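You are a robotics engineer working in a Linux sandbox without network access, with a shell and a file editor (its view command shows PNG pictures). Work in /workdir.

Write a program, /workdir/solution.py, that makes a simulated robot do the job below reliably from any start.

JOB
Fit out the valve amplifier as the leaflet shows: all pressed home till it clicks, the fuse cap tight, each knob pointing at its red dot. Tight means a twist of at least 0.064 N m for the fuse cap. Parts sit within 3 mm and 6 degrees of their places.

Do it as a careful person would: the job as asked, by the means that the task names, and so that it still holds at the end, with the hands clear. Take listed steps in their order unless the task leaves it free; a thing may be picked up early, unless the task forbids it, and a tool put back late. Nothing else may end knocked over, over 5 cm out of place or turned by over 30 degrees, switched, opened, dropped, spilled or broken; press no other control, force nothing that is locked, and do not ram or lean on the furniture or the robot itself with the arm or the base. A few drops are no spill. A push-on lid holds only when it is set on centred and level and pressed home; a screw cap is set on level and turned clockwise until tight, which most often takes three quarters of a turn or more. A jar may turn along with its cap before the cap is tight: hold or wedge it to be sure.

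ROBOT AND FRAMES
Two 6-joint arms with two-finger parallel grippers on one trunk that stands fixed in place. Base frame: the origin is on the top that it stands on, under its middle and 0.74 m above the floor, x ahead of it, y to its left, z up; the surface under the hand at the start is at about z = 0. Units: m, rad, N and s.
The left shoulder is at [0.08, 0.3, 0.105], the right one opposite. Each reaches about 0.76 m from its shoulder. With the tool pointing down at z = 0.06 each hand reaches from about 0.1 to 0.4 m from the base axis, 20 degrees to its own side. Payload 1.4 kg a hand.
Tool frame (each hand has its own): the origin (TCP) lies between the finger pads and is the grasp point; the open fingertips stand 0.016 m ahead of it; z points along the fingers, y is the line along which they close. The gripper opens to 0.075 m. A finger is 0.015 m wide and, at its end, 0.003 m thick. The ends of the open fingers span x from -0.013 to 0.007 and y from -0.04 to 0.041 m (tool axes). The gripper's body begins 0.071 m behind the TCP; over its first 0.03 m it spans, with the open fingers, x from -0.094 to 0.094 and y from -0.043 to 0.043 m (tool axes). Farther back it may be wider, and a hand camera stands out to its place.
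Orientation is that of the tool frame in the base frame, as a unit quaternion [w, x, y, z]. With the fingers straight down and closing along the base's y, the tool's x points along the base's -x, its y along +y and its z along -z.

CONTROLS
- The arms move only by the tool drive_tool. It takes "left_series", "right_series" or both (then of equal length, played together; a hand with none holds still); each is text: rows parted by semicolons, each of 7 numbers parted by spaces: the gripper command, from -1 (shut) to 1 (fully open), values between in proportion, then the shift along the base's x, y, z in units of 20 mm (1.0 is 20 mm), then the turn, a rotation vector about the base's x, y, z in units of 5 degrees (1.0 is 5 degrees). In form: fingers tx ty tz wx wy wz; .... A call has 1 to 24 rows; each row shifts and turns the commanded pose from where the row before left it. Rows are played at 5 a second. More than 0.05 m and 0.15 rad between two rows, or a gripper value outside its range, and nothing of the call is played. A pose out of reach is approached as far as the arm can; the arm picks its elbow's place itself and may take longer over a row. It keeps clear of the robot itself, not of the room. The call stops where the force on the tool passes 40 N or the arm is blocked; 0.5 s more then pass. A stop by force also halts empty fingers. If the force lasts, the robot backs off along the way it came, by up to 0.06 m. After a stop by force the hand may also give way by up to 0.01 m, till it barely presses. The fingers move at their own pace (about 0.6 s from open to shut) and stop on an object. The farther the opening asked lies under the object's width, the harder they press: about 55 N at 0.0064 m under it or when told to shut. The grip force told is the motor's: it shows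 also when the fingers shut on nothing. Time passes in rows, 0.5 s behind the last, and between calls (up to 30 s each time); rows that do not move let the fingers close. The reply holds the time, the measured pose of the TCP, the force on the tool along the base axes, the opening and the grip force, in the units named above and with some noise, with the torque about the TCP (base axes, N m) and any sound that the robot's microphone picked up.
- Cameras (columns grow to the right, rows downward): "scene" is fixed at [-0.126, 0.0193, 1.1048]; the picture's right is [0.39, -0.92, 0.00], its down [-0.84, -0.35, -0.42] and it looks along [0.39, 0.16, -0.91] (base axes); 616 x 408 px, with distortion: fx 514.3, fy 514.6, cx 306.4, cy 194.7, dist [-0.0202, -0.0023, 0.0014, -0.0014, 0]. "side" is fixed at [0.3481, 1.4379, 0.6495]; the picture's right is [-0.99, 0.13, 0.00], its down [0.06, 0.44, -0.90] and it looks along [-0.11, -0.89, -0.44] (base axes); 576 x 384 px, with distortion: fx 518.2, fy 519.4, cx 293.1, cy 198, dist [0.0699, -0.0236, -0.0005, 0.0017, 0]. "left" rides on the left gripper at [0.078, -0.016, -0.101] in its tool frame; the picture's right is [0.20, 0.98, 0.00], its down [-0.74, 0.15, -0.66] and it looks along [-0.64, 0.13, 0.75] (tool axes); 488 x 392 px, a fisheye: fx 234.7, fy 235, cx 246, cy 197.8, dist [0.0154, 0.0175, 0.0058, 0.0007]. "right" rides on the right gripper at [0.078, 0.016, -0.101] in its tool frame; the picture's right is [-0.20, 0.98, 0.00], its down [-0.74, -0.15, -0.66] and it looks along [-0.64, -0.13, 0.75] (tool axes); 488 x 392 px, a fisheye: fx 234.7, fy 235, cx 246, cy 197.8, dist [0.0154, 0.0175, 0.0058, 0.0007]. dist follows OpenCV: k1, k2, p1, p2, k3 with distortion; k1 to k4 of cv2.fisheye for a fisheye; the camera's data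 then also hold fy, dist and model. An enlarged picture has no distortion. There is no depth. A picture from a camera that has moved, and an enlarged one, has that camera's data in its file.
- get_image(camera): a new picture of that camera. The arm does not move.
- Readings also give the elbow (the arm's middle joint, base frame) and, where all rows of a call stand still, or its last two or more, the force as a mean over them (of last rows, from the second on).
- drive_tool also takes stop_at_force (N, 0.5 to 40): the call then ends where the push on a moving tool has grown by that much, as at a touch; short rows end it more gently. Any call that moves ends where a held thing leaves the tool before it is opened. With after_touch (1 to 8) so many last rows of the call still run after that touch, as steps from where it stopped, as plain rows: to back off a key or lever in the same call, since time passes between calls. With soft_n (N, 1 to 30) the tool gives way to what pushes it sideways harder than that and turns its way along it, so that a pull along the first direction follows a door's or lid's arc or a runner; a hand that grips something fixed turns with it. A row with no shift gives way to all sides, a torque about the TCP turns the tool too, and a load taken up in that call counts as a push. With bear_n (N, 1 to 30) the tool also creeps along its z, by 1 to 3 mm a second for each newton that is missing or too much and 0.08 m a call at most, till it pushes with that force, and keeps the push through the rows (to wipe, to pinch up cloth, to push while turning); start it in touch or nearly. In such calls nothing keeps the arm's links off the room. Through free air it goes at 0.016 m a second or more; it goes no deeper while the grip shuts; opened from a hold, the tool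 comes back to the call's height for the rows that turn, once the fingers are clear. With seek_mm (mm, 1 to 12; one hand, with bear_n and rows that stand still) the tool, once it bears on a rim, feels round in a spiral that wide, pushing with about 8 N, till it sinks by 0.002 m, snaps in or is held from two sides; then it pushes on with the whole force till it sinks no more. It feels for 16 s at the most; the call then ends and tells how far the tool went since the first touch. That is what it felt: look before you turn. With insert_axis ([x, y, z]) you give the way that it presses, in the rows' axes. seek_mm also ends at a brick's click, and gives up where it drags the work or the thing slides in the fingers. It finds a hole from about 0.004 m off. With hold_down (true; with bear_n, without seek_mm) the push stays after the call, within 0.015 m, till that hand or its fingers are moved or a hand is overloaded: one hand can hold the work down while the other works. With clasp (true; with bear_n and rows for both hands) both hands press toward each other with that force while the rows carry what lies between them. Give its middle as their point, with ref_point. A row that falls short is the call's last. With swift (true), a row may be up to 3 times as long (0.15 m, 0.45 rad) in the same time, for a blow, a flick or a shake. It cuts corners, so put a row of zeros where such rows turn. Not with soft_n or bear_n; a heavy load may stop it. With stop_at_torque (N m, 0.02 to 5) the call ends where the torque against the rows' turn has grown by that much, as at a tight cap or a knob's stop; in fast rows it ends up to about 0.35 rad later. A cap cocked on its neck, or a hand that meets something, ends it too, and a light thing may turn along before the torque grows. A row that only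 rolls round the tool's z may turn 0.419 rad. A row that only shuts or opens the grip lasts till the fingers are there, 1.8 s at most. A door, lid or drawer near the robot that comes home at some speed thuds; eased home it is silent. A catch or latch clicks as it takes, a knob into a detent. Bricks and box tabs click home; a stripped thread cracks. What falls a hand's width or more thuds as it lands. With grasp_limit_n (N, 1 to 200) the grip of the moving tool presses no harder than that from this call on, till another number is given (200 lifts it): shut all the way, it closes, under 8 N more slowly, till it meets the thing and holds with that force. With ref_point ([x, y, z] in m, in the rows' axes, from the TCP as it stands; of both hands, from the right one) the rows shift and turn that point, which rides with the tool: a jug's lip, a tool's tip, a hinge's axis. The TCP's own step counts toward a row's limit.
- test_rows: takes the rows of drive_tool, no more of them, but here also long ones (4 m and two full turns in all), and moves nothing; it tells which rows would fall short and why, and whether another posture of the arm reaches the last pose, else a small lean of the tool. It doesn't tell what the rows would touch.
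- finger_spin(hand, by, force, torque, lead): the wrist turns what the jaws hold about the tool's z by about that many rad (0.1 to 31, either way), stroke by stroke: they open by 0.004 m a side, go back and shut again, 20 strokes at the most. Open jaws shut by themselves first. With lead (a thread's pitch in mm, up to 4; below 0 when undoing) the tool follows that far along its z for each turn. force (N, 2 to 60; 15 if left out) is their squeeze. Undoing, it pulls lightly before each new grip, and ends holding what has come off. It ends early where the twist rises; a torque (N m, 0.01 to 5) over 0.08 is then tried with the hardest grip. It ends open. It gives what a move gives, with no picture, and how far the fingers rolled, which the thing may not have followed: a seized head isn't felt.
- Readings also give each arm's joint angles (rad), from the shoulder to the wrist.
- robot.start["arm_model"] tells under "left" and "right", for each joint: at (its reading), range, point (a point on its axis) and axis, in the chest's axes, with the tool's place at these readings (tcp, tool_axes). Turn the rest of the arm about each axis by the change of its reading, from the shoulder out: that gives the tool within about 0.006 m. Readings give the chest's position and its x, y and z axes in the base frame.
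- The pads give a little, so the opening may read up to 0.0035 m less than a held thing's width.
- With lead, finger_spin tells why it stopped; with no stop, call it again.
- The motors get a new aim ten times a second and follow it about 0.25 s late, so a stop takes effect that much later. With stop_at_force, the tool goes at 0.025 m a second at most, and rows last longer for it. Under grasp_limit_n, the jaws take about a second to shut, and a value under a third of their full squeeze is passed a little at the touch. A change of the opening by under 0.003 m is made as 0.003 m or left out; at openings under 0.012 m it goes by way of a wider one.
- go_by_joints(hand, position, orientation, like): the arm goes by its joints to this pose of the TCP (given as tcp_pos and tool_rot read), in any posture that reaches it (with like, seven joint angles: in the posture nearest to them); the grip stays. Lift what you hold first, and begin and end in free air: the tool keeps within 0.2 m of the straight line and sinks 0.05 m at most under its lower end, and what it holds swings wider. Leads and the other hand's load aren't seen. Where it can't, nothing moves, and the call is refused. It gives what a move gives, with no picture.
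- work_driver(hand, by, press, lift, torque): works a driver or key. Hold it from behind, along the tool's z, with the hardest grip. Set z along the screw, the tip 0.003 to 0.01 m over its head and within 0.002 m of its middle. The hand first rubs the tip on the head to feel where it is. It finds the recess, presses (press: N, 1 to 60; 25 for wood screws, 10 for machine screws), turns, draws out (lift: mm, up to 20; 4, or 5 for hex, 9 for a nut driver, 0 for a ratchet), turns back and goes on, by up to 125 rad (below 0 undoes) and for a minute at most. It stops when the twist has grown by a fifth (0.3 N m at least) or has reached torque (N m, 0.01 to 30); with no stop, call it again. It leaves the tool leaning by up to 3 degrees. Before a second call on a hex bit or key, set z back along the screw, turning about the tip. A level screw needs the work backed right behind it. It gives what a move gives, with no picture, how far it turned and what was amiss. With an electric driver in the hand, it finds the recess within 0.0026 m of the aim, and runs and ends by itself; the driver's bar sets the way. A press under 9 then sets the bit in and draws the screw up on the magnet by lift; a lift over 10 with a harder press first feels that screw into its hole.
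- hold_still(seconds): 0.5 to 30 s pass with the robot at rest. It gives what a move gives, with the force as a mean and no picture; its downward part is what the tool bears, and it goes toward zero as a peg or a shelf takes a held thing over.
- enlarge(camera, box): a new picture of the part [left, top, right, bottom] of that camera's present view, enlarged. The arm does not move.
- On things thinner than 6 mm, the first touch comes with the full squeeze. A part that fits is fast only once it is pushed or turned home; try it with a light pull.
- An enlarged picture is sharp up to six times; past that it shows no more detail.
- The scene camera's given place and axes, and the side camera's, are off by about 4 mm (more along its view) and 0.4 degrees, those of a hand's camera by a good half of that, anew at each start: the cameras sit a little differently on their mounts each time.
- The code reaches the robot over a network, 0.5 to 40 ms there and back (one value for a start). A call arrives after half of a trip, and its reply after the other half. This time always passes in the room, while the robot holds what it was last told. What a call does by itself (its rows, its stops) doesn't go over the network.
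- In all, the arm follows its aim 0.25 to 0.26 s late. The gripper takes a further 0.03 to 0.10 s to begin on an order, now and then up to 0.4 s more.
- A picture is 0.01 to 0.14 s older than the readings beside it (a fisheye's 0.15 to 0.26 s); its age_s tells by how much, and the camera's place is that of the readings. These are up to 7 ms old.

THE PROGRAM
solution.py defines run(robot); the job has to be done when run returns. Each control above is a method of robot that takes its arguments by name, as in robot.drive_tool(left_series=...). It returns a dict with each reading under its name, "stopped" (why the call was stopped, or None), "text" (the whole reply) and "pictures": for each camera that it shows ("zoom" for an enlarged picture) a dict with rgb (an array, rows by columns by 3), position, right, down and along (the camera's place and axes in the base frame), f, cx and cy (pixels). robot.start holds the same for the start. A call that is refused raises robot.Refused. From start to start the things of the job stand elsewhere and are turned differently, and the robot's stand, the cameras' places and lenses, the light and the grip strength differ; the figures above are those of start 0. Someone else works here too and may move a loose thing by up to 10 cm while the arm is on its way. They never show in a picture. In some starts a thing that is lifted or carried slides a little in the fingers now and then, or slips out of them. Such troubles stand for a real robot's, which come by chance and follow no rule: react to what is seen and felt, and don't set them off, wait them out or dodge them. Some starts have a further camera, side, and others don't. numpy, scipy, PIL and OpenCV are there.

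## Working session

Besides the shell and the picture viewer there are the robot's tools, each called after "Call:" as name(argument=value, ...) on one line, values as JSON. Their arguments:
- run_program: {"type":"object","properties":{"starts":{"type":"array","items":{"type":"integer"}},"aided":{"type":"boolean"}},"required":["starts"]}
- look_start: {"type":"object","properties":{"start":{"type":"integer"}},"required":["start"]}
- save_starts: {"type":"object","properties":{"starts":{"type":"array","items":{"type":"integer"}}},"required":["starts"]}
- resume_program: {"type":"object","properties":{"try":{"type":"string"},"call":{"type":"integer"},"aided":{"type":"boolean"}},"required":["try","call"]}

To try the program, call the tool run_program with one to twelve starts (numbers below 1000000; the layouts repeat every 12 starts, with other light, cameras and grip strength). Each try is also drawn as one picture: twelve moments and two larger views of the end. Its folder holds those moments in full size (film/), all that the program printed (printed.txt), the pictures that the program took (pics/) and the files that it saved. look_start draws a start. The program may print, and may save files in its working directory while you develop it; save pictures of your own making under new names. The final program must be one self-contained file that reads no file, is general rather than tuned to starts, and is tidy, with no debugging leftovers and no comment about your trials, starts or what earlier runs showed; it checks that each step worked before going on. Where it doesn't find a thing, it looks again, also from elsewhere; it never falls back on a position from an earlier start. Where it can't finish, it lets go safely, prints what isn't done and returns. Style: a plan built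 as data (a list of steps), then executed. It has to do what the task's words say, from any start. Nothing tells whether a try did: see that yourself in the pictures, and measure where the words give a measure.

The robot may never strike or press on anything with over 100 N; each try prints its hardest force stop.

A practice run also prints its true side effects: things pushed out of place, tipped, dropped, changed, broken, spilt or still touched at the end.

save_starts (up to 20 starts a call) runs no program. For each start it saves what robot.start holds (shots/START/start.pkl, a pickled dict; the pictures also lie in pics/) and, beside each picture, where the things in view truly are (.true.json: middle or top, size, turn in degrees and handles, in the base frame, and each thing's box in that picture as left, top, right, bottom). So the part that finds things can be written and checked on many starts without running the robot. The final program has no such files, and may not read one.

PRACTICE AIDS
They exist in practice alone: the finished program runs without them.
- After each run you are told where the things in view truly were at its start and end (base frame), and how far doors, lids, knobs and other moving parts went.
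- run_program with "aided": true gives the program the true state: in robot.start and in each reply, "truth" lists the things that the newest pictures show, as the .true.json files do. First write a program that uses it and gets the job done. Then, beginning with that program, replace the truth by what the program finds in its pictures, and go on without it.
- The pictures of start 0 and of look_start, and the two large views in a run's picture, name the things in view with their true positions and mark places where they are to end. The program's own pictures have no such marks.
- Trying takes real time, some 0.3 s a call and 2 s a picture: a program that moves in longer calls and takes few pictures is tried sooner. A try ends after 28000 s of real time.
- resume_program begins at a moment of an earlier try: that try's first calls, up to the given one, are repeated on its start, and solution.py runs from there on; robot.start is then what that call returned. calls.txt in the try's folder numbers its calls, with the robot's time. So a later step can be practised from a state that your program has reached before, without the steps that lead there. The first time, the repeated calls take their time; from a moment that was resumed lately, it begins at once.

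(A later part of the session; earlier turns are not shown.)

```bash
cd /workdir; cat src/g_bench.py src/f_arm.py
```

```text
# ---------------------------------------------------------------- what stands on the table

class Part:
    """A part of the kit. Its pose is given on its parent: a body, an arm's tool, or (when lost) the base."""

    def __init__(self, part_kind, parent, pose):
        self.kind, self.parent, self.pose = part_kind, parent, pose
        self.fitted, self.times_taken, self.times_found, self.span = False, 0, 0, part_kind.width


class Bench:
    """What is known of the things on the table."""

    def __init__(self, belief):
        self.belief, self.bodies = belief, []
        self.parts = [Part(part_kind, body, shift(*np.array(place) * MM)) for part_kind, body, *place in STOCK]
        self.add(TABLE, np.zeros(3), np.zeros(3))

    def add(self, body, place, sizes):
        self.bodies = [other for other in self.bodies if other is not body] + [body]
        self.belief.set(body.name, place, sizes)

    def move(self, part, parent, pose):
        if part.parent in self.bodies and part.parent not in STANDS:
            self.bodies.remove(part.parent)
        part.parent, part.pose = parent, pose

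    def single_out(self, part, pose, sizes):
        """Makes a part a body of its own, whose place is learnt by itself."""
        x, y, z = (pose @ middle(part.kind))[:3, 3]
        self.move(part, Body(f"{part.kind.name} {self.parts.index(part)}", Shape(), shift(-x, -y, -z) @ pose, None), frame())
        self.add(part.parent, (x, y, 0, z, 0, 0), sizes)

    def pose(self, body):
        if isinstance(body, Arm):
            return body.tool
        return frame() if body is None else posed(self.belief[body.name]) @ body.rest

    def pose_of(self, thing):
        return self.pose(thing.parent) @ thing.pose

    def parts_on(self, parent, but=()):
        return [part for part in self.parts if part.parent is parent and part not in but]

    def dressed(self, body, but=()):
        """A body with its loose parts; the fitted ones and those left out only hide what is behind them."""
        shape = Shape().add(body.shape, frame())
        for part in self.parts_on(body):
            shape.add(bulk(part.kind) if part.fitted or part in but else part.kind.shape, part.pose)
        return shape

    def landmarks(self, body):
        points = self.dressed(body).creases[:, 0]
        return apply(self.pose(body), points[::max(len(points) // 150, 1)])

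    def solids(self, but=()):
        """The bodies with the bulk of their parts, as (shape, pose)."""
        found = []
        for body in self.bodies:
            shape = Shape().add(body.shape, frame())
            for part in self.parts_on(body, but):
                shape.add(bulk(part.kind), part.pose)
            if body not in but and (len(shape.tubes) or shape.hulls):
                found.append((shape, self.pose(body)))
        return found

    def gap(self, points, but=()):
        """How far each point is from the nearest solid."""
        gaps = np.full(points.size // 3, np.inf)
        for shape, pose in self.solids(but):
            gaps = np.minimum(gaps, shape.gaps(apply(inv(pose), points.reshape(-1, 3))).min(0))
        return gaps.reshape(points.shape[:-1])

    def room(self, part_kind, pose, but=()):
        """How far a part's axis would be from everything else."""
        return self.gap(apply(pose, np.outer(np.linspace(0.2, 0.8, 4) * part_kind.high, UP)), but).min()

    def footings(self, start, way, radius):
        """Where a ball could lie near the end of a downward line: the nearest such point on each level."""
        steps = np.concatenate([far * turn(2, YAWS[::2])[:, 0] for far in (0, 0.01, 0.02, 0.03)])
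        lines = start + steps[:, None] + np.outer((np.arange(0.131, -0.004, -0.002) - start[2]) / way[2], way)
        ends = lines[np.arange(len(steps)), np.argmax(self.gap(lines, self.parts) < 0, 1)]
        found = []
        for end in ends[(self.gap(ends + radius * UP) > 0.5 * radius) & (ends[:, 2] < 0.12)]:
            if all(abs(end[2] - other[2]) > 0.015 for other in found):
                found.append(end)
        return [end + radius * UP for end in found]

    def hidden(self, spot, eyes):
        return np.any([shape.hides(apply(inv(pose), eyes), apply(inv(pose), spot)) for shape, pose in self.solids()], 0)

    def obstacles(self, arm, but=()):
        return self.solids(but) + [(Shape().post(60, -300 * arm.sign, 65, 0, 450), frame())]

    def covers(self, eye, arm=None, but=()):
        """What may hide things from a camera, as (shape, pose in the camera's frame, margin)."""
        found = [(shape, inv(eye) @ pose, 1.5 * MM) for shape, pose in self.solids([TABLE, *but])]
        if arm:
            found.append((hand_solid(arm.width), inv(arm.mount), MM))
            found += [(bulk(part.kind), inv(arm.mount) @ part.pose, MM) for part in self.parts_on(arm, but)]
        return found

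    def sight(self, arm, body, pictures, but=(), start=None, enough=None):
        """Finds a body with its parts in a hand's pictures, and learns from it where body and hand are."""
        def model(error, place):
            return inv(true_tool(arm.base, arm.q, error) @ arm.mount) @ posed(place) @ body.rest

        names = [arm.side, body.name]
        prior, _, spread = self.belief.expect(model, names)
        fit = fit_shape(pictures, self.dressed(body, but), prior, spread, self.covers(arm.eye, arm, [body]), start)
        share, count = (0.33, 100) if body in STANDS else (0.24, 20)
        seen = fit.share * np.sqrt(min(fit.count / count, 1)) > (enough or share)
        if seen:
            self.belief.correct(model, names, fit.pose, fit.spread)
        return seen

    def gauge(self, arm, part, pictures):
        """Whether a part may be at the place where it is thought to be, and by what motion it is off."""
        prior, covers = inv(arm.eye) @ self.pose_of(part), self.covers(arm.eye, arm, [part])
        fit = fit_shape(pictures[::-1], part.kind.shape, prior, spread_of((1.2, 1.2, 1.2), (1.5, 1.5, 4)), covers)
        hidden = visible_edges(pictures[-1], part.kind.shape, fit.pose, covers).share < 0.4
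        return hidden or fit.share > 0.24, twist(inv(prior) @ fit.pose)

    def lose(self, part):
        self.move(part, None, self.pose_of(part))

    def take_bearings(self, arm, picture):
        """Learns where the hand is from whichever large body it sees best."""
        views = [(outlook(arm, arm.tool[None], self.landmarks(body))[0] - norm(self.pose(body)[:3, 3] - arm.tool[:3, 3]),
                  body) for body in STANDS if body in self.bodies]
        for view, body in sorted(views, key=lambda pair: -pair[0]):
            if view > 0.15 and self.sight(arm, body, [picture]):
                break


# ---------------------------------------------------------------- choosing poses and ways

def clearances(arm, postures, balls, solids):
    """For each posture and each solid, the least distance from the hand and forearm to it."""
    if len(postures) > 100:
        return np.concatenate([clearances(arm, some, balls, solids) for some in np.array_split(postures, 2)])
    frames = chain(arm.base, postures)
    tools = arm.tool_at(postures)
    points = np.einsum("nij,pj->npi", tools[:, :3, :3], balls[:, :3]) + tools[:, None, :3, 3]
    elbow, wrist, knuckle = (F[:, :3, 3] for F in frames[2:5])
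    links = np.stack([knuckle, wrist, (2 * wrist + elbow) / 3, (wrist + 2 * elbow) / 3], 1)
    points, radii = np.concatenate([points, links], 1), np.r_[balls[:, 3], [0.055] * 4]
    return np.concatenate([(shape.gaps(apply(inv(pose), points.reshape(-1, 3))).reshape(-1, *points.shape[:2])
                            - radii).min(2) for shape, pose in solids]).T


def crowding(gaps, wanted):
    return (np.maximum(1 - gaps / wanted, 0) ** 2).sum(-1)


HIGH_POSTURES = [(-0.2, 1.35, 1.45), (-0.7, 1.7, 1.45), (-0.5, 1.0, 1.45)]


def route(arm, goal, balls, solids):
    """Postures that lead to goal, by as short a way as keeps well off everything; None if there is none."""
    def raised(q, high, share):
        return np.r_[q[0], q[1:4] + share * (np.array(high) - q[1:4]), q[4:]]

    ways = [[goal]]
    for high, share in itertools.product(HIGH_POSTURES, (0.35, 0.7, 1.0)):
        ways.append([raised(arm.q, high, share), raised(goal, high, share), goal])
    best, least = None, np.inf
    for way in ways:
        legs = list(zip([arm.q, *way], way))
        far = sum(abs(b - a).max() for a, b in legs)
        if far < least:
            path = np.concatenate([np.linspace(a, b, int(abs(b - a).max() / 0.05) + 2) for a, b in legs])
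            gaps = clearances(arm, path, balls, solids)
            cost = far + 3 * crowding(gaps, 0.03).sum()
            if cost < least and (gaps > np.minimum(3 * MM, gaps[[0, -1]].min(0) - MM)).all():
                best, least = way, cost
    return best


def outlook(arm, tools, points):
    """How well the camera sees these points beside the fingers, from 0 to about 1, for each tool pose."""
    local = np.einsum("nji,npj->npi", tools[:, :3, :3], points - tools[:, None, :3, 3])
    rays = unit(local - arm.mount[:3, 3])
    across, down, ahead = np.moveaxis(rays @ arm.mount[:3, :3], -1, 0)
    tips = arm.mount[:3, 3] + rays * (0.11 / np.maximum(rays[..., 2:], 0.05))
    free = (tips[..., 0] > 0.008) | ((abs(tips[..., 1]) > 0.04) & (tips[..., 0] > -0.05))
    return np.sqrt((free & (abs(across) < 0.75) & (abs(down) < 0.66) & (ahead > 0)).mean(1))


def rate(arm, tools, lifts, opening, solids, landmarks=None, force=0.0):
    """A cost for working at each tool pose and these heights above it; infinite where it can't be done."""
    postures = np.stack([arm.posture_for(above(tools, lift)) for lift in lifts], 1)
    cost, good = np.full(len(tools), np.inf), np.flatnonzero(slack(postures).min(1) > 0.03)
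    if len(good):
        postures = postures[good]
        asked = np.concatenate([postures, pushing(postures[:, :1], force)], 1)
        room, inner = slack(asked).min(1), self_gap(arm.base, asked).min(1)
        gaps = clearances(arm, postures.reshape(-1, 6), hand_balls(opening), solids)
        gaps = gaps.reshape(len(good), len(lifts), -1).min(1)
        cost[good] = (4 * crowding(gaps, 0.016) + 3 * crowding(room[:, None], 0.2) + 10 * crowding(inner[:, None], 0.03)
                      + 0.1 * postures[:, 0, 5] ** 2 + 0.3 * np.maximum(postures[:, 0, 1] - 0.5, 0)
                      + sum(4 * np.exp(-(norm(postures[:, 0] - q) / 0.4) ** 2) for q in arm.shunned)
                      + np.where((gaps.min(1) < MM) | (room < 0) | (inner < 0), np.inf, 0))
        if landmarks is not None:
            cost[good] += 1.5 * (1 - outlook(arm, tools[good], landmarks))
    return cost


# ---------------------------------------------------------------- driving an arm

OPEN = 0.075
RAISED = (0, 1.45, 1.45)
REST_SIZES = np.r_[[1.2 * MM] * 3, [0.5 * DEG] * 3]
ERROR_MEAN = np.r_[np.zeros(6), 0, 0.017, 0.023, 0.008, 0, 0, 0.005, 0, 0.001, 0, -0.9 * DEG, 0, np.zeros(6)]
ERROR_SIZES = np.r_[np.array([0.4, 0.7, 1.3, 1.6, 2.0, 2.0]) * DEG, 0, 0.008, 0.01, 0.01, 0.01, 0,
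                    [20 * MM] * 3, [0.5 * DEG] * 3, REST_SIZES]


def step_between(A, B):
    return np.r_[B[:3, 3] - A[:3, 3], rotvec(B[:3, :3] @ A[:3, :3].T)]


class Arm:
    """One arm. Postures are in joint readings; tool poses are true ones, as far as the belief knows them."""

    def __init__(self, robot, side, belief):
        self.robot, self.side, self.belief = robot, side, belief
        self.sign = 1 if side == "left" else -1
        self.base = np.array([0.06, 0.3 * self.sign, 0.105])
        self.parked = np.array([2.2 * self.sign, -0.05, 1.25, 1.45, 0, 0])
        self.camera, self.mount = Camera(robot, side), camera_mount(side)
        self.mount_spread = spread_of((2.3, 2.3, 4.5), (0.25, 0.25, 0.25))
        self.opening, self.q, self.aimed, self.clicked, self.shunned = OPEN, None, None, False, []
        belief.set(side, ERROR_MEAN, ERROR_SIZES)
        self.read(robot.start)
        self.trust_start()

    def trust_start(self):
        """At the start the TCP's place is read well, though its axes are not."""
        def place(error):
            return frame(p=true_tool(self.base, self.q, error)[:3, 3])
        expected, _, before = self.belief.expect(place, [self.side])
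        gain = before @ np.linalg.inv(before + (3 * MM) ** 2 * np.eye(6))
        step = gain @ twist(inv(expected) @ frame(p=self.reading[:3, 3]))
        self.belief.correct(place, [self.side], expected @ nudge(step), before - gain @ before)

    def read(self, reply):
        w, x, y, z = reply[self.side + "_tool_rot"]
        self.reading = frame(Rotation.from_quat([x, y, z, w]).as_matrix(), reply[self.side + "_tcp_pos"])
        self.width, self.time = reply[self.side + "_gripper_width"], reply["time"]
        self.torque = reply[self.side + "_ft_torque"][2]
        for sound in re.findall(r"snap|pop", " ".join(re.findall(r"heard:.*", reply.get("text", "")))):
            self.clicked = sound == "snap"
        before, self.q = self.q, solve(self.base, self.reading)
        if before is not None:
            keep = np.exp(-0.03 - norm(self.q - before) / 0.8)
            self.belief.fade(self.belief.index[self.side][-6:], keep, REST_SIZES)
        return reply

    @property
    def tool(self):
        return self.tool_at(self.q)

    @property
    def eye(self):
        return self.tool @ self.mount

    def tool_at(self, q):
        return true_tool(self.base, q, self.belief[self.side])

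    def posture_for(self, tool):
        return read_posture(self.base, tool, self.belief[self.side])

    def series(self, steps):
        """The rows for steps of (shift, rotation vector) in the base's axes."""
        grip = np.clip(2 * self.opening / OPEN - 1, -1, 1)
        rows = [" ".join(f"{v:.4f}" for v in (grip, *step[:3] / 0.02, *step[3:] / (5 * DEG))) for step in steps]
        return {self.side + "_series": ";".join(rows)}

    def drive(self, steps, **options):
        for k in range(0, len(steps), 24):
            reply = self.read(self.robot.drive_tool(**self.series(steps[k:k + 24]), **options))
            if reply["stopped"]:
                self.aimed = None
                raise Failure(f"the {self.side} arm was stopped: {reply['stopped']}")

    def allows(self, q):
        """Whether the controller lets the hand go to a posture, and a little nearer to the robot's body."""
        if self_gap(self.base, q) > 0.045:
            return True
        high = np.r_[q[0], RAISED, 0, 0]
        poses = list(chain(self.base, np.r_[np.linspace(self.q, high, 10), np.linspace(high, q, 10)[1:]])[-1])
        nearest = min(self.base[:2], np.zeros(2), key=lambda foot: norm(foot - poses[-1][:2, 3]))
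        poses.append(shift(*0.007 * unit(nearest - poses[-1][:2, 3]), 0) @ poses[-1])
        reply = self.robot.test_rows(**self.series([step_between(A, B) for A, B in zip(poses, poses[1:])]))
        return f"{len(poses) - 1} (" not in reply["text"]

    def wait(self, rows=1, **options):
        self.drive(np.zeros((rows, 6)), **options)

    def set_opening(self, opening, **options):
        self.opening = opening
        self.wait(2, **options)

    def follow(self, readings):
        self.aimed = None
        self.drive([step_between(A, B) for A, B in zip([self.reading, *readings], readings)])

    def glide(self, *postures):
        """Goes through the postures, straight in the joints."""
        readings = []
        for a, b in zip([self.q, *postures], postures):
            for count in itertools.count(1):
                poses = chain(self.base, np.linspace(a, b, count + 1))[-1]
                turned = norm(rotvec(poses[1:, :3, :3] @ poses[:-1, :3, :3].transpose(0, 2, 1)))
                if turned.max() < 0.12 and norm(np.diff(poses[:, :3, 3], axis=0)).max() < 0.03:
                    break
            readings += list(poses[1:])
        self.follow(readings)

    def slide(self, tool, pace=0.012):
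        """Goes straight to a tool pose."""
        q = self.posture_for(tool)
        if slack(q) < -0.05:
            raise Failure("a pose is out of reach")
        goal = chain(self.base, q)[-1]
        way, turned = goal[:3, 3] - self.reading[:3, 3], rotvec(goal[:3, :3] @ self.reading[:3, :3].T)
        count = int(max(norm(way) / pace, norm(turned) / 0.08)) + 1
        self.follow([frame(rotmat(turned * k) @ self.reading[:3, :3], self.reading[:3, 3] + way * k)
                     for k in np.arange(1, count + 1) / count])

    def rise(self, height, pace=0.012):
        """Goes straight up by height, or as far as the arm reaches."""
        for share in (1.0, 0.8, 0.6, 0.4, 0.2):
            if slack(self.posture_for(above(self.tool, share * height))) > -0.02:
                return self.slide(above(self.tool, share * height), pace)

    def reach(self, tool, near=0.6 * MM, tries=4):
        """Goes to a tool pose and makes up for the joints' friction. Gives how far off it ends."""
        for _ in range(tries):
            self.slide(tool)
            miss = twist(inv(self.tool) @ tool)
            if norm(miss[:3]) < near and norm(miss[3:]) < near / 0.05:
                break
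        return norm(miss[:3])

    def lean(self, tools, force, trim=np.zeros(3)):
        """Goes through tool poses while pushing straight down: each soft joint is set off as far as it will give."""
        q = self.posture_for(np.array(tools))
        if slack(q).min() < -0.1:
            raise Failure("a pose is out of reach")
        goals = chain(self.base, pushing(q, force))[-1]
        first = step_between(self.reading if self.aimed is None else self.aimed, goals[0]) + np.r_[trim, 0, 0, 0]
        count = int(max(norm(first[:3]) / 0.005, norm(first[3:]) / 0.08)) + 1
        steps = [first / count] * count + [step_between(A, B) for A, B in zip(goals, goals[1:])]
        self.drive(steps + [np.zeros(6)] * 2)
        self.aimed = goals[-1]

    def relax(self):
        """Takes all load off what the hand holds or touches."""
        for _ in range(2):
            self.lean([self.tool], 0)

    def mean_torque(self, count):
        """The torque on the tool about the vertical, as a mean of several readings."""
        readings = []
        for _ in range(count):
            self.wait()
            readings.append(self.torque)
        return np.mean(readings)

    def find_mount(self):
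        """Refines where the camera sits on the hand from how it sees the empty fingers."""
        shape, prior = hand_shape(self.width), inv(self.mount)
        wide = self.camera.wide()
        close = self.camera.close_up(wide, apply(prior, shape.creases[:, 0]))
        carry = carry_spread(self.mount)
        fit = fit_shape([close, wide], shape, prior, carry @ self.mount_spread @ carry.T)
        if fit.share > 0.4:
            self.mount, carry = inv(fit.pose), carry_spread(fit.pose)
            self.mount_spread = carry @ fit.spread @ carry.T + spread_of((0.2, 0.2, 0.2), (0, 0, 0))
```

```bash
cd /workdir; cat src/h1_find.py
```

```text
# ---------------------------------------------------------------- finding things

View = namedtuple("View", "camera picture eye arm")
Find = namedtuple("Find", "likeness view close pose rest")
Look = namedtuple("Look", "picture eye covers")
Guess = namedtuple("Guess", "score pose spread", defaults=(None, None))
LOOSE = spread_of((5, 5, 7), (2, 2, 3))
ASTRAY = spread_of((12, 12, 12), (10, 10, 10))
BENCH_AREA = np.array([(0.05, -0.75), (0.5, 0.75)])
NEAR_EDGE = -0.1


def around(point, reach):
    return np.array([point[:2] - reach, point[:2] + reach])


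def overlap(a, b):
    return np.array([np.maximum(a[0], b[0]), np.minimum(a[1], b[1])])


def distinct(guesses, part_kind, most):
    """The best few guesses at a part's pose that differ from each other."""
    kept, seen = [], []
    for guess in sorted(guesses, key=lambda guess: -guess.score):
        ends = apply(guess.pose @ middle(part_kind), np.outer((-0.03, 0.03), UP))
        if len(kept) < most and all(norm(ends - other).max() > 0.009 for other in seen):
            kept.append(guess)
            seen.append(ends)
    return kept


def cross_check(looks, part_kind, guess):
    """Follows a guess from the first look through the others and back."""
    ray = unit(apply(inv(guess.pose), looks[0].eye[:3, 3]))
    pose, spread, scores = guess.pose, guess.spread + np.pad(np.outer(ray, ray), (0, 3)) * 0.015 ** 2, []
    for picture, eye, covers in looks[1:] + looks[:1]:
        spread = spread + spread_of((1.5, 1.5, 1.5), (1.5, 1.5, 1.5))
        fit = fit_shape([picture], part_kind.shape, inv(eye) @ pose, spread, covers)
        pose, spread = eye @ fit.pose, fit.spread
        scores.append(likeness(picture, part_kind.shape, fit.pose, covers))
    return Guess(np.mean(scores), pose)


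def at_rest(part, pose):
    """A found pose, set square onto what bears it where it nearly is so, and the doubt about its place."""
    axis, centre = pose[:3, 2], (pose @ middle(part.kind))[:3, 3]
    if part.kind is FUSE:
        axis = axis * np.sign(axis @ (part.pose[:3, 2] + 3 * UP))
    tilt, sizes = np.arccos(axis[2].clip(-1, 1)), np.array([3 * MM, 3 * MM, 4 * DEG, 2 * MM, 2 * DEG, 2 * DEG])
    square = np.round(tilt / (90 * DEG)) * 90 * DEG
    if abs(tilt - square) < 7 * DEG and (part.kind.low == 0 or square == 0):
        tilt, sizes[4:] = square, 0.5 * DEG
        for level in LEVELS + (tipped(part.kind, tilt) @ middle(part.kind))[2, 3]:
            if abs(level - centre[2]) < 0.005:
                centre[2], sizes[3] = level, 0.7 * MM
    return frame(turn(2, np.arctan2(axis[1], axis[0])) @ turn(1, tilt), centre) @ inv(middle(part.kind)), sizes


class Scout:
    """The robot as it moves its arms about and looks for things."""

    def __init__(self, robot):
        self.robot, self.belief = robot, Belief()
        self.arms = [Arm(robot, side, self.belief) for side in ("left", "right")]
        self.bench, self.doubts, self.memory = Bench(self.belief), [BOARD, BLOCK], None

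    def clock(self):
        return max(arm.time for arm in self.arms)

    def outline(self, arm):
        """Balls that line a hand and what it holds."""
        held = [np.pad(skin(part.kind, part.pose), ((0, 0), (0, 1))) for part in self.bench.parts_on(arm)]
        return np.concatenate([hand_balls(max(arm.opening, arm.width)), *held])

    def way_to(self, arm, goal):
        return route(arm, goal, self.outline(arm), self.bench.obstacles(arm))

    def travel(self, arm, goal):
        for _ in range(3):
            way = self.way_to(arm, goal)
            if way is None:
                raise Failure(f"the {arm.side} arm has no free way")
            arm.glide(*way)
            if abs(arm.q - goal).max() < 0.12:
                return
        raise Failure(f"the {arm.side} arm does not get there")

    def park(self, but=None):
        for arm in self.arms:
            if arm is not but and abs(arm.q - arm.parked).max() > 0.15:
                self.travel(arm, arm.parked)

    def overview(self):
        self.park()
        return Camera(self.robot, "scene").wide()

    def vantage(self, spot, eyes=()):
        """Takes a hand to where it looks down on a spot from well above and not from these eyes. Gives that arm."""
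        options, R = [], pointing(YAWS[:, None], np.arange(-45, 31, 15) * DEG).reshape(-1, 3, 3)
        ring = spot + 0.08 * turn(2, YAWS)[:, 0]
        for arm, far, across, down in itertools.product(self.arms, (0.27, 0.34), (-0.4, 0, 0.4), (-0.5, -0.25)):
            sight = unit(arm.mount[:3, :3] @ (across, down, 1))
            tools, rays = frame(R, spot - R @ (arm.mount[:3, 3] + sight * far)), R @ sight
            cost = rate(arm, tools, [0], OPEN, self.bench.obstacles(arm), ring) + 3 * norm(spot - arm.base)
            cost += sum(8 * np.exp(-(norm(rays - unit(spot - eye[:3, 3])) / 0.45) ** 2) for eye in eyes)
            cost += 6 * self.bench.hidden(spot + 0.005 * UP, spot - rays * far)
            cost += np.where((tools[:, 2, 3] > spot[2] + 0.1) & (tools[:, 2, 3] > 0.14) & (rays[:, 2] < -0.7),
                             abs(across) - 5 * far - 2 * down + 3 * rays[:, 2], np.inf)
            options.append((cost.min(), arm, arm.posture_for(tools[np.argmin(cost)])))
        for cost, arm, posture in sorted(options, key=lambda option: option[0]):
            if np.isfinite(cost) and self.way_to(arm, posture) and arm.allows(posture):
                self.park(but=arm)
                if not self.bench.parts_on(arm):
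                    arm.opening = OPEN
                self.travel(arm, posture)
                arm.wait()
                return arm

    def fixed_views(self, area):
        self.park()
        for name in ("scene", "side"):
            if name in self.robot.start["pictures"]:
                camera = Camera(self.robot, name)
                picture = camera.wide()
                yield View(camera, picture, picture.pose, None), area

    def hand_views(self, area):
        """Views from above that cover an area, from its middle outward."""
        middle, counts = area.mean(0), np.maximum(np.round((area[1] - area[0]) / 0.32 - 0.5), 0)
        spots = middle + 0.16 * np.array(list(itertools.product(*[np.arange(-n, n + 1) for n in counts])))
        spots = np.unique(spots.clip((0.05, -0.7), (0.34, 0.7)), axis=0)
        for spot in spots[np.argsort(norm(spots - middle))]:
            arm = self.vantage(np.r_[spot, 0])
            if arm:
                picture = arm.camera.wide()
                self.bench.take_bearings(arm, picture)
                yield View(arm.camera, picture, arm.eye, arm), overlap(area, around(spot, 0.3))

    def search(self, view, shape, options, but):
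        """The best likeness of a shape in a view. The options are (rest, area, yaws, whether a pose is possible)."""
        back, covers = inv(view.eye), self.bench.covers(view.eye, view.arm, but)
        large = np.ptp(shape.creases[:, 0], axis=0).max() > 0.15
        hints = [(score, flat(*place), rest, possible) for rest, area, yaws, possible in options for score, *place
                 in scan(view.picture, view.eye, shape, rest, area, yaws, 2.5 if large else 1.6)]
        tried = []
        for _, place, rest, possible in sorted(hints, key=lambda hint: -hint[0]):
            pose = place @ rest
            if len(tried) < 30 and possible(pose) and all(
                    norm(pose[:3, 3] - other[:3, 3]) > 0.008 or norm(pose[:3, :3] - other[:3, :3]).max() > 0.25
                    for other in (done @ its_rest for _, done, its_rest in tried)):
                fit = settle([view.picture], shape, back @ pose, back @ pose, LOOSE, covers, (2.5, 1.6, 1.0, 0.8))
                tried.append((likeness(view.picture, shape, fit.pose, covers), place, rest))
        tried.sort(key=lambda hint: -hint[0])
        best, looked = Find(0.0, view, None, None, None), []
        for clear, place, rest in tried:
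            if len(looked) < 3 and clear > 0.7 * tried[0][0] and all(norm(place[:3, 3] - p) > 0.02 for p in looked):
                looked.append(place[:3, 3])
                close = view.camera.close_up(view.picture, apply(back @ place @ rest, 1.2 * shape.creases[:, 0]), 370)
                for quarter in range(4):
                    pose = fit_shape([close], shape, back @ place @ flat(0, 0, quarter * np.pi / 2) @ rest, LOOSE, covers).pose
                    best = max(best, Find(likeness(close, shape, pose, covers), view, close, pose, rest), key=lambda f: f[0])
        return best

    def learn(self, body, find):
        """Takes a found body's place into the belief."""
        view = find.view
        place = place_of(view.eye @ find.pose @ inv(body.rest))
        if view.arm and body is not LEAFLET:
            self.bench.add(body, place, (0.03, 0.03, 8 * DEG))
            self.bench.sight(view.arm, body, [view.picture, find.close], start=find.pose)
        else:
            far = norm(find.pose[:3, 3])
            doubt = (0.003 + 0.006 * far) * far / view.eye[2, 3]
            self.bench.add(body, place, (doubt, doubt, 1.5 * DEG))

    def locate(self, body, area):
        """Looks for a large body with the fixed cameras, then with the hands'. Tells whether it was found."""
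        def possible(pose):
            points = apply(pose, [(x, y, -0.005) for x in (-0.05, 0, 0.05) for y in (-0.06, 0, 0.06)])
            return self.bench.gap(points, but).min() > 0

        but = [body] + [other for other in self.bench.bodies if other.clear is None]
        for view, part_of_area in itertools.chain(self.fixed_views(area), self.hand_views(area)):
            find = self.search(view, self.bench.dressed(body), [(body.rest, part_of_area, YAWS, possible)], but)
            if find.likeness > body.clear:
                self.learn(body, find)
                return True
        return False

    def look_over(self, body):
        """Looks at a stand from above. Finds it anew if it has been moved, and notes which parts are gone from it."""
        for enough in (0.33, 0.25):
            spot = self.bench.pose(body)[:3, 3]
            arm = self.vantage(spot)
            wide = arm and arm.camera.wide()
            if arm and self.bench.sight(arm, body, [wide], enough=enough):
                break
            if not self.locate(body, around(spot, 0.16)):
                raise Missing(f"the {body.name} is nowhere to be seen")
        else:
            raise Failure(f"the {body.name} can't be seen from above")
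        for part in self.bench.parts_on(body):
            if not part.fitted:
                close = arm.camera.close_up(wide, skin(part.kind, inv(arm.eye) @ self.bench.pose_of(part)))
                if not self.bench.gauge(arm, part, [close])[0]:
                    self.bench.lose(part)

    def rests(self, part_kind, area):
        """Where and how a loose part may stand or lie within an area, as options for a search."""
        def borne(level):
            def possible(pose):
                points = apply(pose, np.outer(np.array([0.15, 0.5, 0.85]) * part_kind.high, UP))
                gaps = self.bench.gap(np.r_[points, [(*points[1, :2], level - 0.002)]])
                return gaps[:3].min() > 0 > gaps[3]
            return possible

        options = []
        for body in (TABLE, *STANDS):
            level, region = body.rest[2, 3], area
            if body is not TABLE:
                points = apply(self.bench.pose(body), body.shape.creases[:, 0])[:, :2]
                region = overlap(area, (points.min(0), points.max(0)))
            options.append((above(tipped(part_kind, 90 * DEG), level), region, YAWS, borne(level)))
            if part_kind.low == 0 or body is BLOCK:
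                options.append((shift(0, 0, level), region, YAWS[:1], borne(level)))
        return options

    def glimpses(self, part, reach):
        """Spots at which wide views from the hands show something like a part, within reach of where it was."""
        for view, area in self.hand_views(around(part.pose[:3, 3], reach)):
            find = self.search(view, part.kind.shape, self.rests(part.kind, area), [])
            if find.likeness > 0.13:
                yield (view.eye @ find.pose @ middle(part.kind))[:3, 3]

    def changes(self, part):
        """The spots that look changed to the scene camera, and the one under the part's last pose: the likeliest first."""
        picture, start, radius = self.overview(), (part.pose @ middle(part.kind))[:3, 3], part.kind.radius
        change = picture.tones - self.memory.tones
        change = norm(cv2.GaussianBlur(change - np.median(change, (0, 1)), (0, 0), 0.8) * (1, 0.6, 0.6))
        change = np.clip(change - 0.05 - 3 * np.median(change), 0, 0.2)
        for arm in self.arms:
            joints = apply(inv(picture.pose), [F[:3, 3] for F in chain(arm.base, arm.q)])
            for point in np.linspace(joints[:-1], joints[1:], 8).reshape(-1, 3):
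                cv2.circle(change, picture.project(point).astype(int), int(0.075 * picture.data["f"] / point[2]), 0, -1)
        size = 0.3 * length(part.kind) * picture.data["f"] / picture.pose[2, 3]
        found = [(2 * (start - spot)[2] - length(part.kind), spot) for spot in self.bench.footings(start, -UP, radius)]
        for _ in range(10):
            _, mass, _, pixel = cv2.minMaxLoc(cv2.GaussianBlur(change, (0, 0), size) * 2 * np.pi * size ** 2)
            cv2.circle(change, pixel, int(2.2 * size + 8), 0, -1)
            spots = self.bench.footings(picture.pose[:3, 3], picture.pose[:3, :3] @ picture.ray(pixel), radius)
            found += [(norm((spot - start)[:2]) + 0.1 * size / mass + 0.02 * rank, spot)
                      for rank, spot in enumerate(spots) if mass > 0.3 and spot[0] > NEAR_EDGE]
        yield from (spot for _, spot in sorted(found, key=lambda pair: pair[0]))

    def guess_poses(self, look, part_kind, spot):
        """The few poses near a spot, at any tilt, in which a part best fits one close picture."""
        (picture, eye, covers), shape, guesses = look, part_kind.shape, []
        grain = round(max(0.12 * part_kind.radius, 0.8 * MM) * picture.data["f"] / norm(spot - eye[:3, 3]), 1)
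        for tilt in np.arange(0, 121 if part_kind.low else 181, 30) * DEG:
            for level in spot[2] + np.array((-0.01, 0.015) if length(part_kind) > 0.04 else (0,)):
                rest = frame(turn(1, tilt), (0, 0, level)) @ inv(middle(part_kind))
                found = scan(picture, eye, shape, rest, around(spot, 0.035), YAWS if np.sin(tilt) > 0.1 else [0], grain)
                guesses += [Guess(score, flat(*place) @ rest) for score, *place in found]
        guesses = [guess for guess in distinct(guesses, part_kind, 150) if self.bench.room(part_kind, guess.pose) > -0.008]
        fits = [settle([picture], shape, pose, pose, ASTRAY, covers, (3.5, 2.5, 1.6, 1.0, 0.8))
                for pose in (inv(eye) @ guess.pose for guess in guesses[:40])]
        return distinct([Guess(likeness(picture, shape, fit.pose, covers), eye @ fit.pose, fit.spread) for fit in fits],
                        part_kind, 6)

    def examine(self, part_kind, spot):
        """Looks closely at a spot from three sides and gives the best guess at a part there."""
        looks, ring = [], spot + (0.025 + length(part_kind) / 2) * turn(2, YAWS)[:, 0]
        while len(looks) < 3 and (arm := self.vantage(spot, [look.eye for look in looks])):
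            wide = arm.camera.wide()
            self.bench.take_bearings(arm, wide)
            close = arm.camera.close_up(wide, apply(inv(arm.eye), ring), 370)
            close.faintest /= 2
            looks.append(Look(close, arm.eye, self.bench.covers(arm.eye, arm)))
        guesses = [Guess(0.0)]
        for k, look in enumerate(looks):
            for guess in self.guess_poses(look, part_kind, spot):
                score, pose, _ = cross_check(looks[k:] + looks[:k], part_kind, guess)
                faults = (self.bench.room(part_kind, pose) < 0, self.bench.gap(skin(part_kind, pose)).min() > 0.008,
                          norm((pose @ middle(part_kind))[:3, 3] - spot) > 0.06)
                guesses.append(Guess(score - 0.1 * np.sum(faults), pose))
        return max(guesses, key=lambda guess: guess.score)

    def hunt(self, part):
        """Looks for a lost part: where the scene has changed, then all round where it was, then farther off."""
        best, examined, wary = Guess(0.0), [], 0.05 * min(part.times_found, 2)
        for spots, enough in ((self.changes(part), 0.18 + wary), (self.glimpses(part, 0.2), 0.17 + wary),
                              (self.glimpses(part, 0.36), 0.16)):
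            for spot in spots:
                if all(norm(spot - other) > 0.015 for other in examined):
                    examined.append(spot)
                    best = max(best, self.examine(part.kind, spot), key=lambda guess: guess.score)
                    if best.score > 0.21 + wary:
                        break
            if best.score > enough:
                part.times_found += 1
                return self.bench.single_out(part, *at_rest(part, best.pose))
        raise Missing(f"the {part.kind.name} is nowhere to be seen")

    def survey(self):
        """Lifts the arms out of the way, gauges the hands' cameras and finds what stands on the table."""
        for arm in self.arms:
            arm.glide(np.r_[arm.q[0], RAISED, 0, 0])
            for opening in (0.045, OPEN):
                arm.set_opening(opening)
                arm.wait()
                arm.find_mount()
            arm.glide(arm.parked)
        for body in STANDS:
            if not self.locate(body, BENCH_AREA):
                raise Missing(f"the {body.name} is nowhere to be seen")
        self.locate(LEAFLET, np.array([(0.4, -0.75), (0.7, 0.75)]))
```

```bash
cd /workdir; cat src/d_models.py dev/hooks.py
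```

```text
# ---------------------------------------------------------------- the kit and the hand, in mm

DECK = 56.9
TRAY = 20.0
LEVELS = np.array([0, TRAY, DECK]) * MM
OCTAL_SOCKETS = [(-56, 48), (0, 48), (56, 48)]
NOVAL_SOCKETS = [(-132, -35), (-82, -14)]
SHAFTS = [(-40, -52), (15, -52), (70, -52)]
FUSE_HOLDER = (100, -12)
LAMP = (135, -52)


def chassis_shape():
    s = Shape().prism(rectangle(-169.9, 169.9, -89.8, 89.8), -DECK, -2.4, step=6, foot=False)
    for x, y in OCTAL_SOCKETS:
        s.lathe(x, y, [(15.44, 0), (15.44, 11.05), (10.7, 11.05), (10.7, 0), (0, 0)], smooth=(3,))
    for x, y in NOVAL_SOCKETS:
        s.lathe(x, y, [(16.03, 0), (16.03, 1.7), (11.28, 1.7), (11.28, 11.34), (6.96, 11.34), (6.96, 2.4), (0, 2.4)],
                smooth=(0,))
    for x, y in SHAFTS:
        s.prism(polygon(x, y, 7.14, 6, np.pi / 6), 0, 2.64, step=2.4, foot=False)
        s.lathe(x, y, [(2.8, 2.64), (2.8, 13.7), (0, 13.7)]).ring(x, y + 19.5, 3.02, 0)
    s.lathe(*FUSE_HOLDER, [(10.42, 0), (10.42, 2.67), (6.14, 2.67), (6.14, 20.4), (3.57, 20.4), (3.57, 5)], smooth=(5,))
    s.prism(polygon(*LAMP, 10.15, 6, np.pi / 6), 0, 2.65, step=2.5, foot=False)
    s.lathe(*LAMP, [(4.7, 2.65), (4.7, 11), (0, 11)])
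    for x, y in itertools.product((-160, 160), (5, -80)):
        s.ring(x, y, 2.57, 0.65)
    for x in (-128, 128):
        s.prism(rectangle(x - 34.9, x + 34.9, 35.3, 68.6), 0, 57).box(x - 28, x + 28, 22, 84, 0, 53)
    return s


def tray_shape(half_width, holes):
    s = Shape().prism(rectangle(-half_width, half_width, -90, 90), -TRAY, 0, step=3)
    for x, y, r in holes:
        s.ring(x, y, r, 0)
    return s


def easel_shape():
    """The leaflet's sheet, with its dark view from above, leaning on its stand."""
    def on_sheet(outline):
        return [(x, -96 + 0.523 * up, 14 + 0.852 * up) for x, up in outline]

    sheet, face = on_sheet(rectangle(-210, 210, 0, 297)), np.array([0, -0.852, 0.523])
    s = Shape().hull(sheet + [(x, y, 0) for x in (-210, 210) for y in (-96, 97)])
    for outline, step in ((sheet, 14), (on_sheet(rectangle(36, 164, 11, 77.5)), 4)):
        for a, b in zip(outline, np.roll(outline, 1, 0)):
            s.line(a, b, face, face, step=step)
    return s


def turned_shape(profile, smooth=(), bore=None):
    """A turned body on a flat foot, which may have a bore."""
    s = Shape().lathe(0, 0, [(0, 0), *profile], [k + 1 for k in smooth])
    return s.ring(0, 0, bore, 0, (0, -1), (0, -1)) if bore else s


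def valve_shape(base, glass, plate, mica, levels, getter):
    low, high = levels
    s = turned_shape(base).lathe(0, 0, glass, smooth=range(9), solid=False)
    s.lathe(0, 0, [(plate, low), (plate, high - 0.3)], smooth=(1,)).ring(0, 0, mica, low)
    return s.lathe(0, 0, [(mica, high - 0.3), (mica, high), (0, high)], smooth=(0,)).lathe(0, 0, getter)


def knob_shape():
    s = turned_shape([(13.54, 0), (13.54, 3.2), (11.3, 3.2), (11.1, 15.8), (9.86, 17.7), (0, 17.7)], (3,), 3.2)
    return s.prism(rectangle(-1.12, 1.12, 0, 11.45), 4, 17.85, step=0.8, foot=False, solid=False)


def fuse_shape():
    s = turned_shape([(3.14, 0), (3.14, 6), (2.96, 6)])
    return s.lathe(0, 0, [(2.96, 6), (2.96, 26)], smooth=(0, 1)).lathe(0, 0, [(3.14, 26), (3.14, 32), (0, 32)])


# A kind of part, upright about its foot: its bulk, the TCP's height on it and its width there,
# and the heights at which it can be gripped from the side.
Kind = namedtuple("Kind", "name shape radius low high hold width waists")


def kind(name, shape, sizes, waists):
    return Kind(name, shape, *(np.array(sizes) * MM), np.array(waists) * MM)


OUTPUT = kind("output valve", valve_shape(
    [(15.7, 0), (15.7, 17.9), (0, 17.9)], [(14.94, 17.9), (14.94, 64.3), (10.7, 72.7), (0, 75.5)],
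    7.28, 9.78, (26.85, 56.7), [(13.38, 63.05), (11, 72.15), (0, 72.15)]),
    (15.7, -10, 75.5, 42, 30), (10, 28, 42, 56))
RECTIFIER = kind("rectifier valve", valve_shape(
    [(15.8, 0), (15.8, 17.8), (0, 17.8)], [(14.64, 17.8), (18.65, 47.7), (13.2, 61.2), (13.2, 71.8), (9.3, 79.5), (0, 82)],
    7.3, 9.79, (26.96, 56.6), [(11.63, 71.16), (8.5, 78.05), (0, 78.05)]),
    (18.7, -10, 82, 76.5, 27), (10, 30, 48, 68))
PREAMP = kind("preamp valve", valve_shape(
    [(10.1, 0), (10.1, 2.65), (0, 2.65)], [(10.34, 2), (10.34, 39.5), (6, 45.5), (1.3, 50.3)],
    5.05, 6.76, (10.97, 31.3), [(9.3, 38.07), (5.37, 44), (0, 44)]),
    (10.4, -7, 50.3, 27, 20.7), (9, 21, 33))
SHIELD = kind("valve shield", turned_shape([(13.77, 0), (13.77, 62), (12.53, 64.2), (5.76, 64.2)], (1,), 12.4),
              (13.8, 0, 64.2, 38, 27.5), (10, 32, 52))
FUSE = kind("fuse", fuse_shape(), (3.2, 0, 32, 36, 6.3), (4, 16, 28))
CAP = kind("fuse cap", turned_shape([(10.1, 0), (10.1, 22.85), (8.82, 25.08), (0, 25.08)], (1,), 6.5),
           (10.2, 0, 25.1, 25, 20), (9, 16))
LENS = kind("pilot lens", turned_shape([(8.68, 0), (8.68, 10.2), (6.45, 15.5), (0, 17)], (1,), 5.4),
            (8.7, 0, 17, 18.5, 17.4), (6, 9))
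KNOB = kind("knob", knob_shape(), (11.6, 0, 17.9, 21.5, 22.4), (8, 11))

# A thing that rests on the table: rest leads from its place there to its shape, and a search
# takes it for found at a likeness of clear.
Body = namedtuple("Body", "name shape rest clear")
TABLE = Body("table", Shape().box(-2000, 2000, -2000, 2000, -100, 0).post(0, 0, 45, 0, 900)
             .post(60, 300, 55, 0, 150).post(60, -300, 55, 0, 150), frame(), None)
CHASSIS = Body("chassis", chassis_shape(), shift(0, 0, DECK * MM), 0.22)
BLOCK = Body("valve block", tray_shape(65, [(-35, -60, 11.14), (-35, 60, 11.14), (35, 0, 11.14)]),
             shift(0, 0, TRAY * MM), 0.18)
BOARD = Body("parts board", tray_shape(85, [(0, 0, 4.25)]), shift(0, 0, TRAY * MM), 0.26)
LEAFLET = Body("leaflet", easel_shape(), frame(), 0.4)
STANDS = (CHASSIS, BOARD, BLOCK)
STOCK = ([(OUTPUT, BLOCK, -35, y, 0) for y in (-60, 60)] + [(RECTIFIER, BLOCK, 35, 0, 0)]
         + [(PREAMP, BLOCK, 35, y, 0) for y in (-65, 65)] + [(SHIELD, BOARD, x, 62, 0) for x in (-58, 58)]
         + [(FUSE, BOARD, 0, 0, -12), (CAP, BOARD, 58, 0, 0), (LENS, BOARD, -58, 0, 0)]
         + [(KNOB, BOARD, x, -62, 0) for x in (-58, 0, 58)])

FINGER = np.array([(16, -6, 5, 3.0), (12, -7.7, 5.8, 3.6), (-15.7, -29, 5.9, 8.4), (-33, -43, 7, 17),
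                   (-50, -92, 8, 24), (-70, -92, 8, 24)])


def bulk(part_kind):
    return Shape().post(0, 0, part_kind.radius / MM, part_kind.low / MM, part_kind.high / MM)


def length(part_kind):
    return part_kind.high - part_kind.low


def middle(part_kind):
    return shift(0, 0, (part_kind.low + part_kind.high) / 2)


def tipped(part_kind, tilt):
    """The pose of a part whose top is tipped toward x, as it touches the ground with its middle over the origin."""
    height = length(part_kind) / 2 * abs(np.cos(tilt)) + part_kind.radius * np.sin(tilt)
    return frame(turn(1, tilt), (0, 0, height)) @ inv(middle(part_kind))


def hand_shape(width):
    """The fingers' outline as the hand's camera sees it, and their solids."""
    s = Shape().box(-94, 8, -43, 43, -101, -62)
    for side in (-1, 1):
        def at(x, thick, z):
            return x, side * (width / MM / 2 + thick), z
        front, inner = (1, 0, 0), (0, -side, 0)
        s.line(at(-7.73, 0, 12), at(-39.51, 0, -30), inner, inner, step=2)
        s.line(at(-6, 0, 13.67), at(0, 0, 14.69), inner, inner, step=0.6)
        s.line(at(5.76, 3.77, 10), at(5.86, 8.4, -15.74), front, front, step=1)
        s.line(at(4.55, 0.4, 16.62), at(4.55, 2.4, 16.62), front, front, step=0.25)
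    return s


def hand_solid(width):
    s = Shape().box(-94, 8, -43, 43, -101, -62)
    for side, pair in itertools.product((-1, 1), zip(FINGER, FINGER[1:])):
        s.hull([(x, side * (width / MM / 2 + t), z) for z, back, front, thick in pair
                for x in (back, front) for t in (0, thick)])
    return s


def hand_balls(width):
    """Balls (x, y, z, r; m) that line the hand."""
    balls = [(x, y, z, 6) for x in np.linspace(-88, 2, 7) for y in np.linspace(-37, 37, 6) for z in (-68, -95)]
    balls += [(85, y, -110, 19) for y in (-17, 17)] + [(35, 0, -115, 14), (-44, 0, -125, 32), (-44, 0, -170, 36)]
    for z in (16, 11, 5, -2, -9, -16, -24, -33, -42, -50, -60):
        back, front, thick = (np.interp(-z, -FINGER[:, 0], FINGER[:, k]) for k in (1, 2, 3))
        balls += [(x, side * (width / MM / 2 + t), z, 0) for side in (-1, 1) for t in (0, thick)
                  for x in np.linspace(back, front, 3 + int((front - back) / 14))]
    return np.array(balls) * MM


def skin(part_kind, pose):
    """Points all round a part."""
    r, levels = part_kind.radius, np.linspace(part_kind.low, part_kind.high, 7)
    return apply(pose, [(r * np.cos(a), r * np.sin(a), z) for a in np.arange(8) * np.pi / 4 for z in levels])


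def camera_mount(side):
    k = 1 if side == "left" else -1
    axes = np.c_[(0.2031 * k, 0.9792, 0), (-0.7381, 0.153 * k, -0.657), (-0.6433, 0.1335 * k, 0.7539)]
    return frame(Rotation.from_matrix(axes).as_matrix(), (0.078, -0.0165 * k, -0.1007))



# ======== dev hooks
import pickle, time, os, sys, traceback
np.set_printoptions(precision=2,suppress=True,linewidth=200)
LOG=[]; VERB=True; KEEP=True; T0=time.process_time()
class Spy:
    def __init__(s,robot): s._r=robot; s.start=robot.start; s.Refused=robot.Refused; s.n=0; s.t=0; s.last_truth=[]; s.last=None; s.fmax=0
    def __getattr__(s,name):
        f=getattr(s._r,name)
        def call(**k):
            r=f(**k); s.n+=1; s.t=r.get('time',s.t)
            if name=='drive_tool': s.last=r
            if r.get('truth') and name=='get_image': s.last_truth=r['truth']
            ex=[] if name=='test_rows' else [l for l in r['text'].split('\n') if not l.startswith(('left_','right_','chest','time','left joints','right joints','Picture','picture','stops so far'))]
            if (ex and name not in('get_image','enlarge')) or r.get('stopped'): print(f'   !{s.n}',name,[e[:170] for e in ex])
            return r
        return call
def tw(T): d=twist(T); return f'{(d[:3]/MM).round(1)} {(d[3:]/DEG).round(1)}'
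_fit=fit_shape
def fit_shape(pictures,shape,prior,spread,covers=(),start=None):
    t=time.time(); f=_fit(pictures,shape,prior,spread,covers,start)
    who=sys._getframe(1).f_code.co_name
    if who in ('search','cross_check'): return f
    if KEEP:
        for p in pictures:
            if not hasattr(p,'small'): p.small={**{k:v for k,v in p.data.items() if k!='rgb'},'jpg':cv2.imencode('.jpg',p.rgb,[cv2.IMWRITE_JPEG_QUALITY,95,cv2.IMWRITE_JPEG_SAMPLING_FACTOR,cv2.IMWRITE_JPEG_SAMPLING_FACTOR_444])[1]}
        LOG.append(dict(who=who,pics=[p.small for p in pictures],prior=prior,spread=spread,fit=tuple(f),n=SPY.n,shape={k:(v.astype(np.float32) if k=='creases' else v) for k,v in shape.__dict__.items()},covers=[({**c.__dict__,'creases':None,'walls':None,'shows':None},p,m) for c,p,m in covers],truth=SPY.last_truth))
    else: LOG.append(0)
    body=sys._getframe(1).f_locals.get('body'); part=sys._getframe(1).f_locals.get('part')
    if VERB: print(f'       fit#{len(LOG)-1} {who} {body.name if body else part.kind.name if part else ""} @{SPY.n} share {f.share:.2f} n {f.count} step {tw(inv(prior)@f.pose)}')
    return f
def save_log():
    if KEEP: pickle.dump(LOG,open('log.pkl','wb'))
def brief(a):
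    if isinstance(a,Way): return f'[{a.arm.side} {a.part.kind.name} cost {a.cost:.1f} lean {180-tilt_of(a.grasp)/DEG:.0f} play {(a.play or 0)/MM:.0f}{" endwise" if abs(a.grasp[2,1])>0.7 else ""} on {a.place.parent.name}'+(f' {(a.place.pose[:2,3]/MM).round(0)} t{tilt_of(a.place.pose)/DEG:.0f}' if a.place.parent is TABLE else '')+']'
    if isinstance(a,Part): return a.kind.name
    if isinstance(a,(Body,Kind)): return a.name
    if isinstance(a,Step): return a.label
    if isinstance(a,Arm): return a.side
    if isinstance(a,Guess): return f'score {a.score:.2f}'+(f' at {(a.pose[:3,3]/MM).round(0)} axis {a.pose[:3,2]}' if a.pose is not None else '')
    if isinstance(a,Find): return f'like {a.likeness:.2f} {a.view.camera.name}'+(f' at {((a.view.eye@a.pose)[:3,3]/MM).round(0)} axis {(a.view.eye@a.pose)[:3,2]}' if a.pose is not None else '')
    if isinstance(a,(float,int,bool,np.floating)): return f'{a:.4g}'
    if isinstance(a,tuple) and len(a)==2 and np.ndim(a[0])==0 and np.size(a[1])==6: return f'{int(a[0])} {(a[1][:3]/MM).round(1)} {(a[1][3:]/DEG).round(1)}'
    if isinstance(a,np.ndarray) and a.size<=6: return str(a)
    return '' if a is None else '.'
def trace(cls,name,depth,before=True,after=None):
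    f=getattr(cls,name)
    def g(self,*a,**k):
        head=' '*depth+f'{name}({", ".join(x for x in map(brief,a) if x!=".")}{" "+str({x:brief(y) for x,y in k.items()}) if k else ""})'
        if before: print(head,f'@{SPY.n} t {SPY.t:.0f} cpu {time.process_time()-T0:.0f}')
        r=f(self,*a,**k)
        if after: print(head,'->',after(self,r,*a,**k))
        return r
    g.__name__=name; setattr(cls,name,g)
def rel(job,way):
    P=inv(job.bench.pose_of(way.place))@job.bench.pose_of(way.part)
    return f"{(job.offset(way)/MM).round(1)} tilt {(P[:2,2]/DEG).round(1)} yaw {yaw_of(P)/DEG:.1f}"
def truth_at(job,way):
    T=SPY.last_truth; c=[t for t in T if 'chassis' in t['name']]; out=''
    if c and way.place.parent is CHASSIS:
        C=flat(*c[0]['centre'][:2],c[0]['yaw']*DEG,DECK*MM)@way.place.pose
        for t in T:
            if way.part.kind.name.split()[-1 if way.part.kind in (KNOB,SHIELD,CAP,LENS) else 0] in t['name'] and 'size' in t:
                p=apply(inv(C),t['centre'])/MM
                if norm(p[:2])<20: out+=f" TRUE {p[:2].round(1)} z {t['foot_top_z'][0]/MM-C[2,3]/MM-way.part.kind.low/MM:.0f} tilt {t['tilt']} yaw {wrap(t['yaw']*DEG-yaw_of(C))/DEG:.0f}"
    return out
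res=lambda s,r,*a,**k: brief(r)
for n in ('carry_out',): trace(Fitter,n,0)
for n in ('look_over','fit','put_down','take','back_off','locate','sweep'): trace(Fitter,n,1)
for n in ('search','choose','vantage','examine'): trace(Fitter,n,4,False,res)
def true_near(job,part):
    p=job.bench.pose_of(part); c=(p@middle(part.kind))[:3,3]; key=part.kind.name.split()[0 if part.kind.low else -1]
    T=[t for t in SPY.last_truth if key in t['name'] and 'size' in t]
    out=f'{(c/MM).round(1)} tilt {tilt_of(p)/DEG:.0f}'
    if T:
        t=min(T,key=lambda t:norm(t['centre']-c)); out+=f" TRUE off {((t['centre']-c)/MM).round(1)} tilt {t['tilt']}"
    return out
trace(Fitter,'hunt',1,True,lambda s,r,part: true_near(s,part))
trace(Fitter,'see_loose',3,False,lambda s,r,arm,part: true_near(s,part)+f' tips {(apply(arm.tool,(0,0,0.016))/MM).round(1)}')
trace(Bench,'gauge',4,False,res)
trace(Arm,'mean_torque',4,False,res)
trace(Bench,'lose',4)
trace(Fitter,'watch',3,False,lambda s,r,way: rel(s,way)+f' inhand {tw(way.grasp@way.part.pose)} w {way.arm.width/MM:.1f}'+truth_at(s,way))
trace(Fitter,'inspect',3,False,lambda s,r,way: truth_at(s,way))
trace(Fitter,'wrench',1,False,res)
_allows=Arm.allows
def allows(self,q):
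    r=_allows(self,q)
    if not r: print('barred',self.side,q,round(self_gap(self.base,q)/MM))
    return r
Arm.allows=allows
_push=Fitter.push
def push(self,way,force,trim=0.0,stir=0.0):
    r=_push(self,way,force,trim,stir); s=way.arm.side
    print(f'     push {force:g}{" stir %g"%(stir/MM) if stir else ""} @{SPY.n} {rel(self,way)} F {SPY.last.get(s+"_mean force",SPY.last[s+"_contact_force"])}')
    return r
Fitter.push=push
_run=run
def guarded(f):
    def run(robot):
        global SPY
        SPY=Spy(robot)
        try: f(SPY)
        except Exception: print(traceback.format_exc())
        finally: save_log()
        print('END calls',SPY.n,'t',SPY.t,'cpu',round(time.process_time()-T0)); print('.'*2300)
    return run
run=guarded(_run)
_clock=Fitter.clock
Fitter.clock=lambda self: _clock(self)+1e6*(time.process_time()-T0>2200)
```

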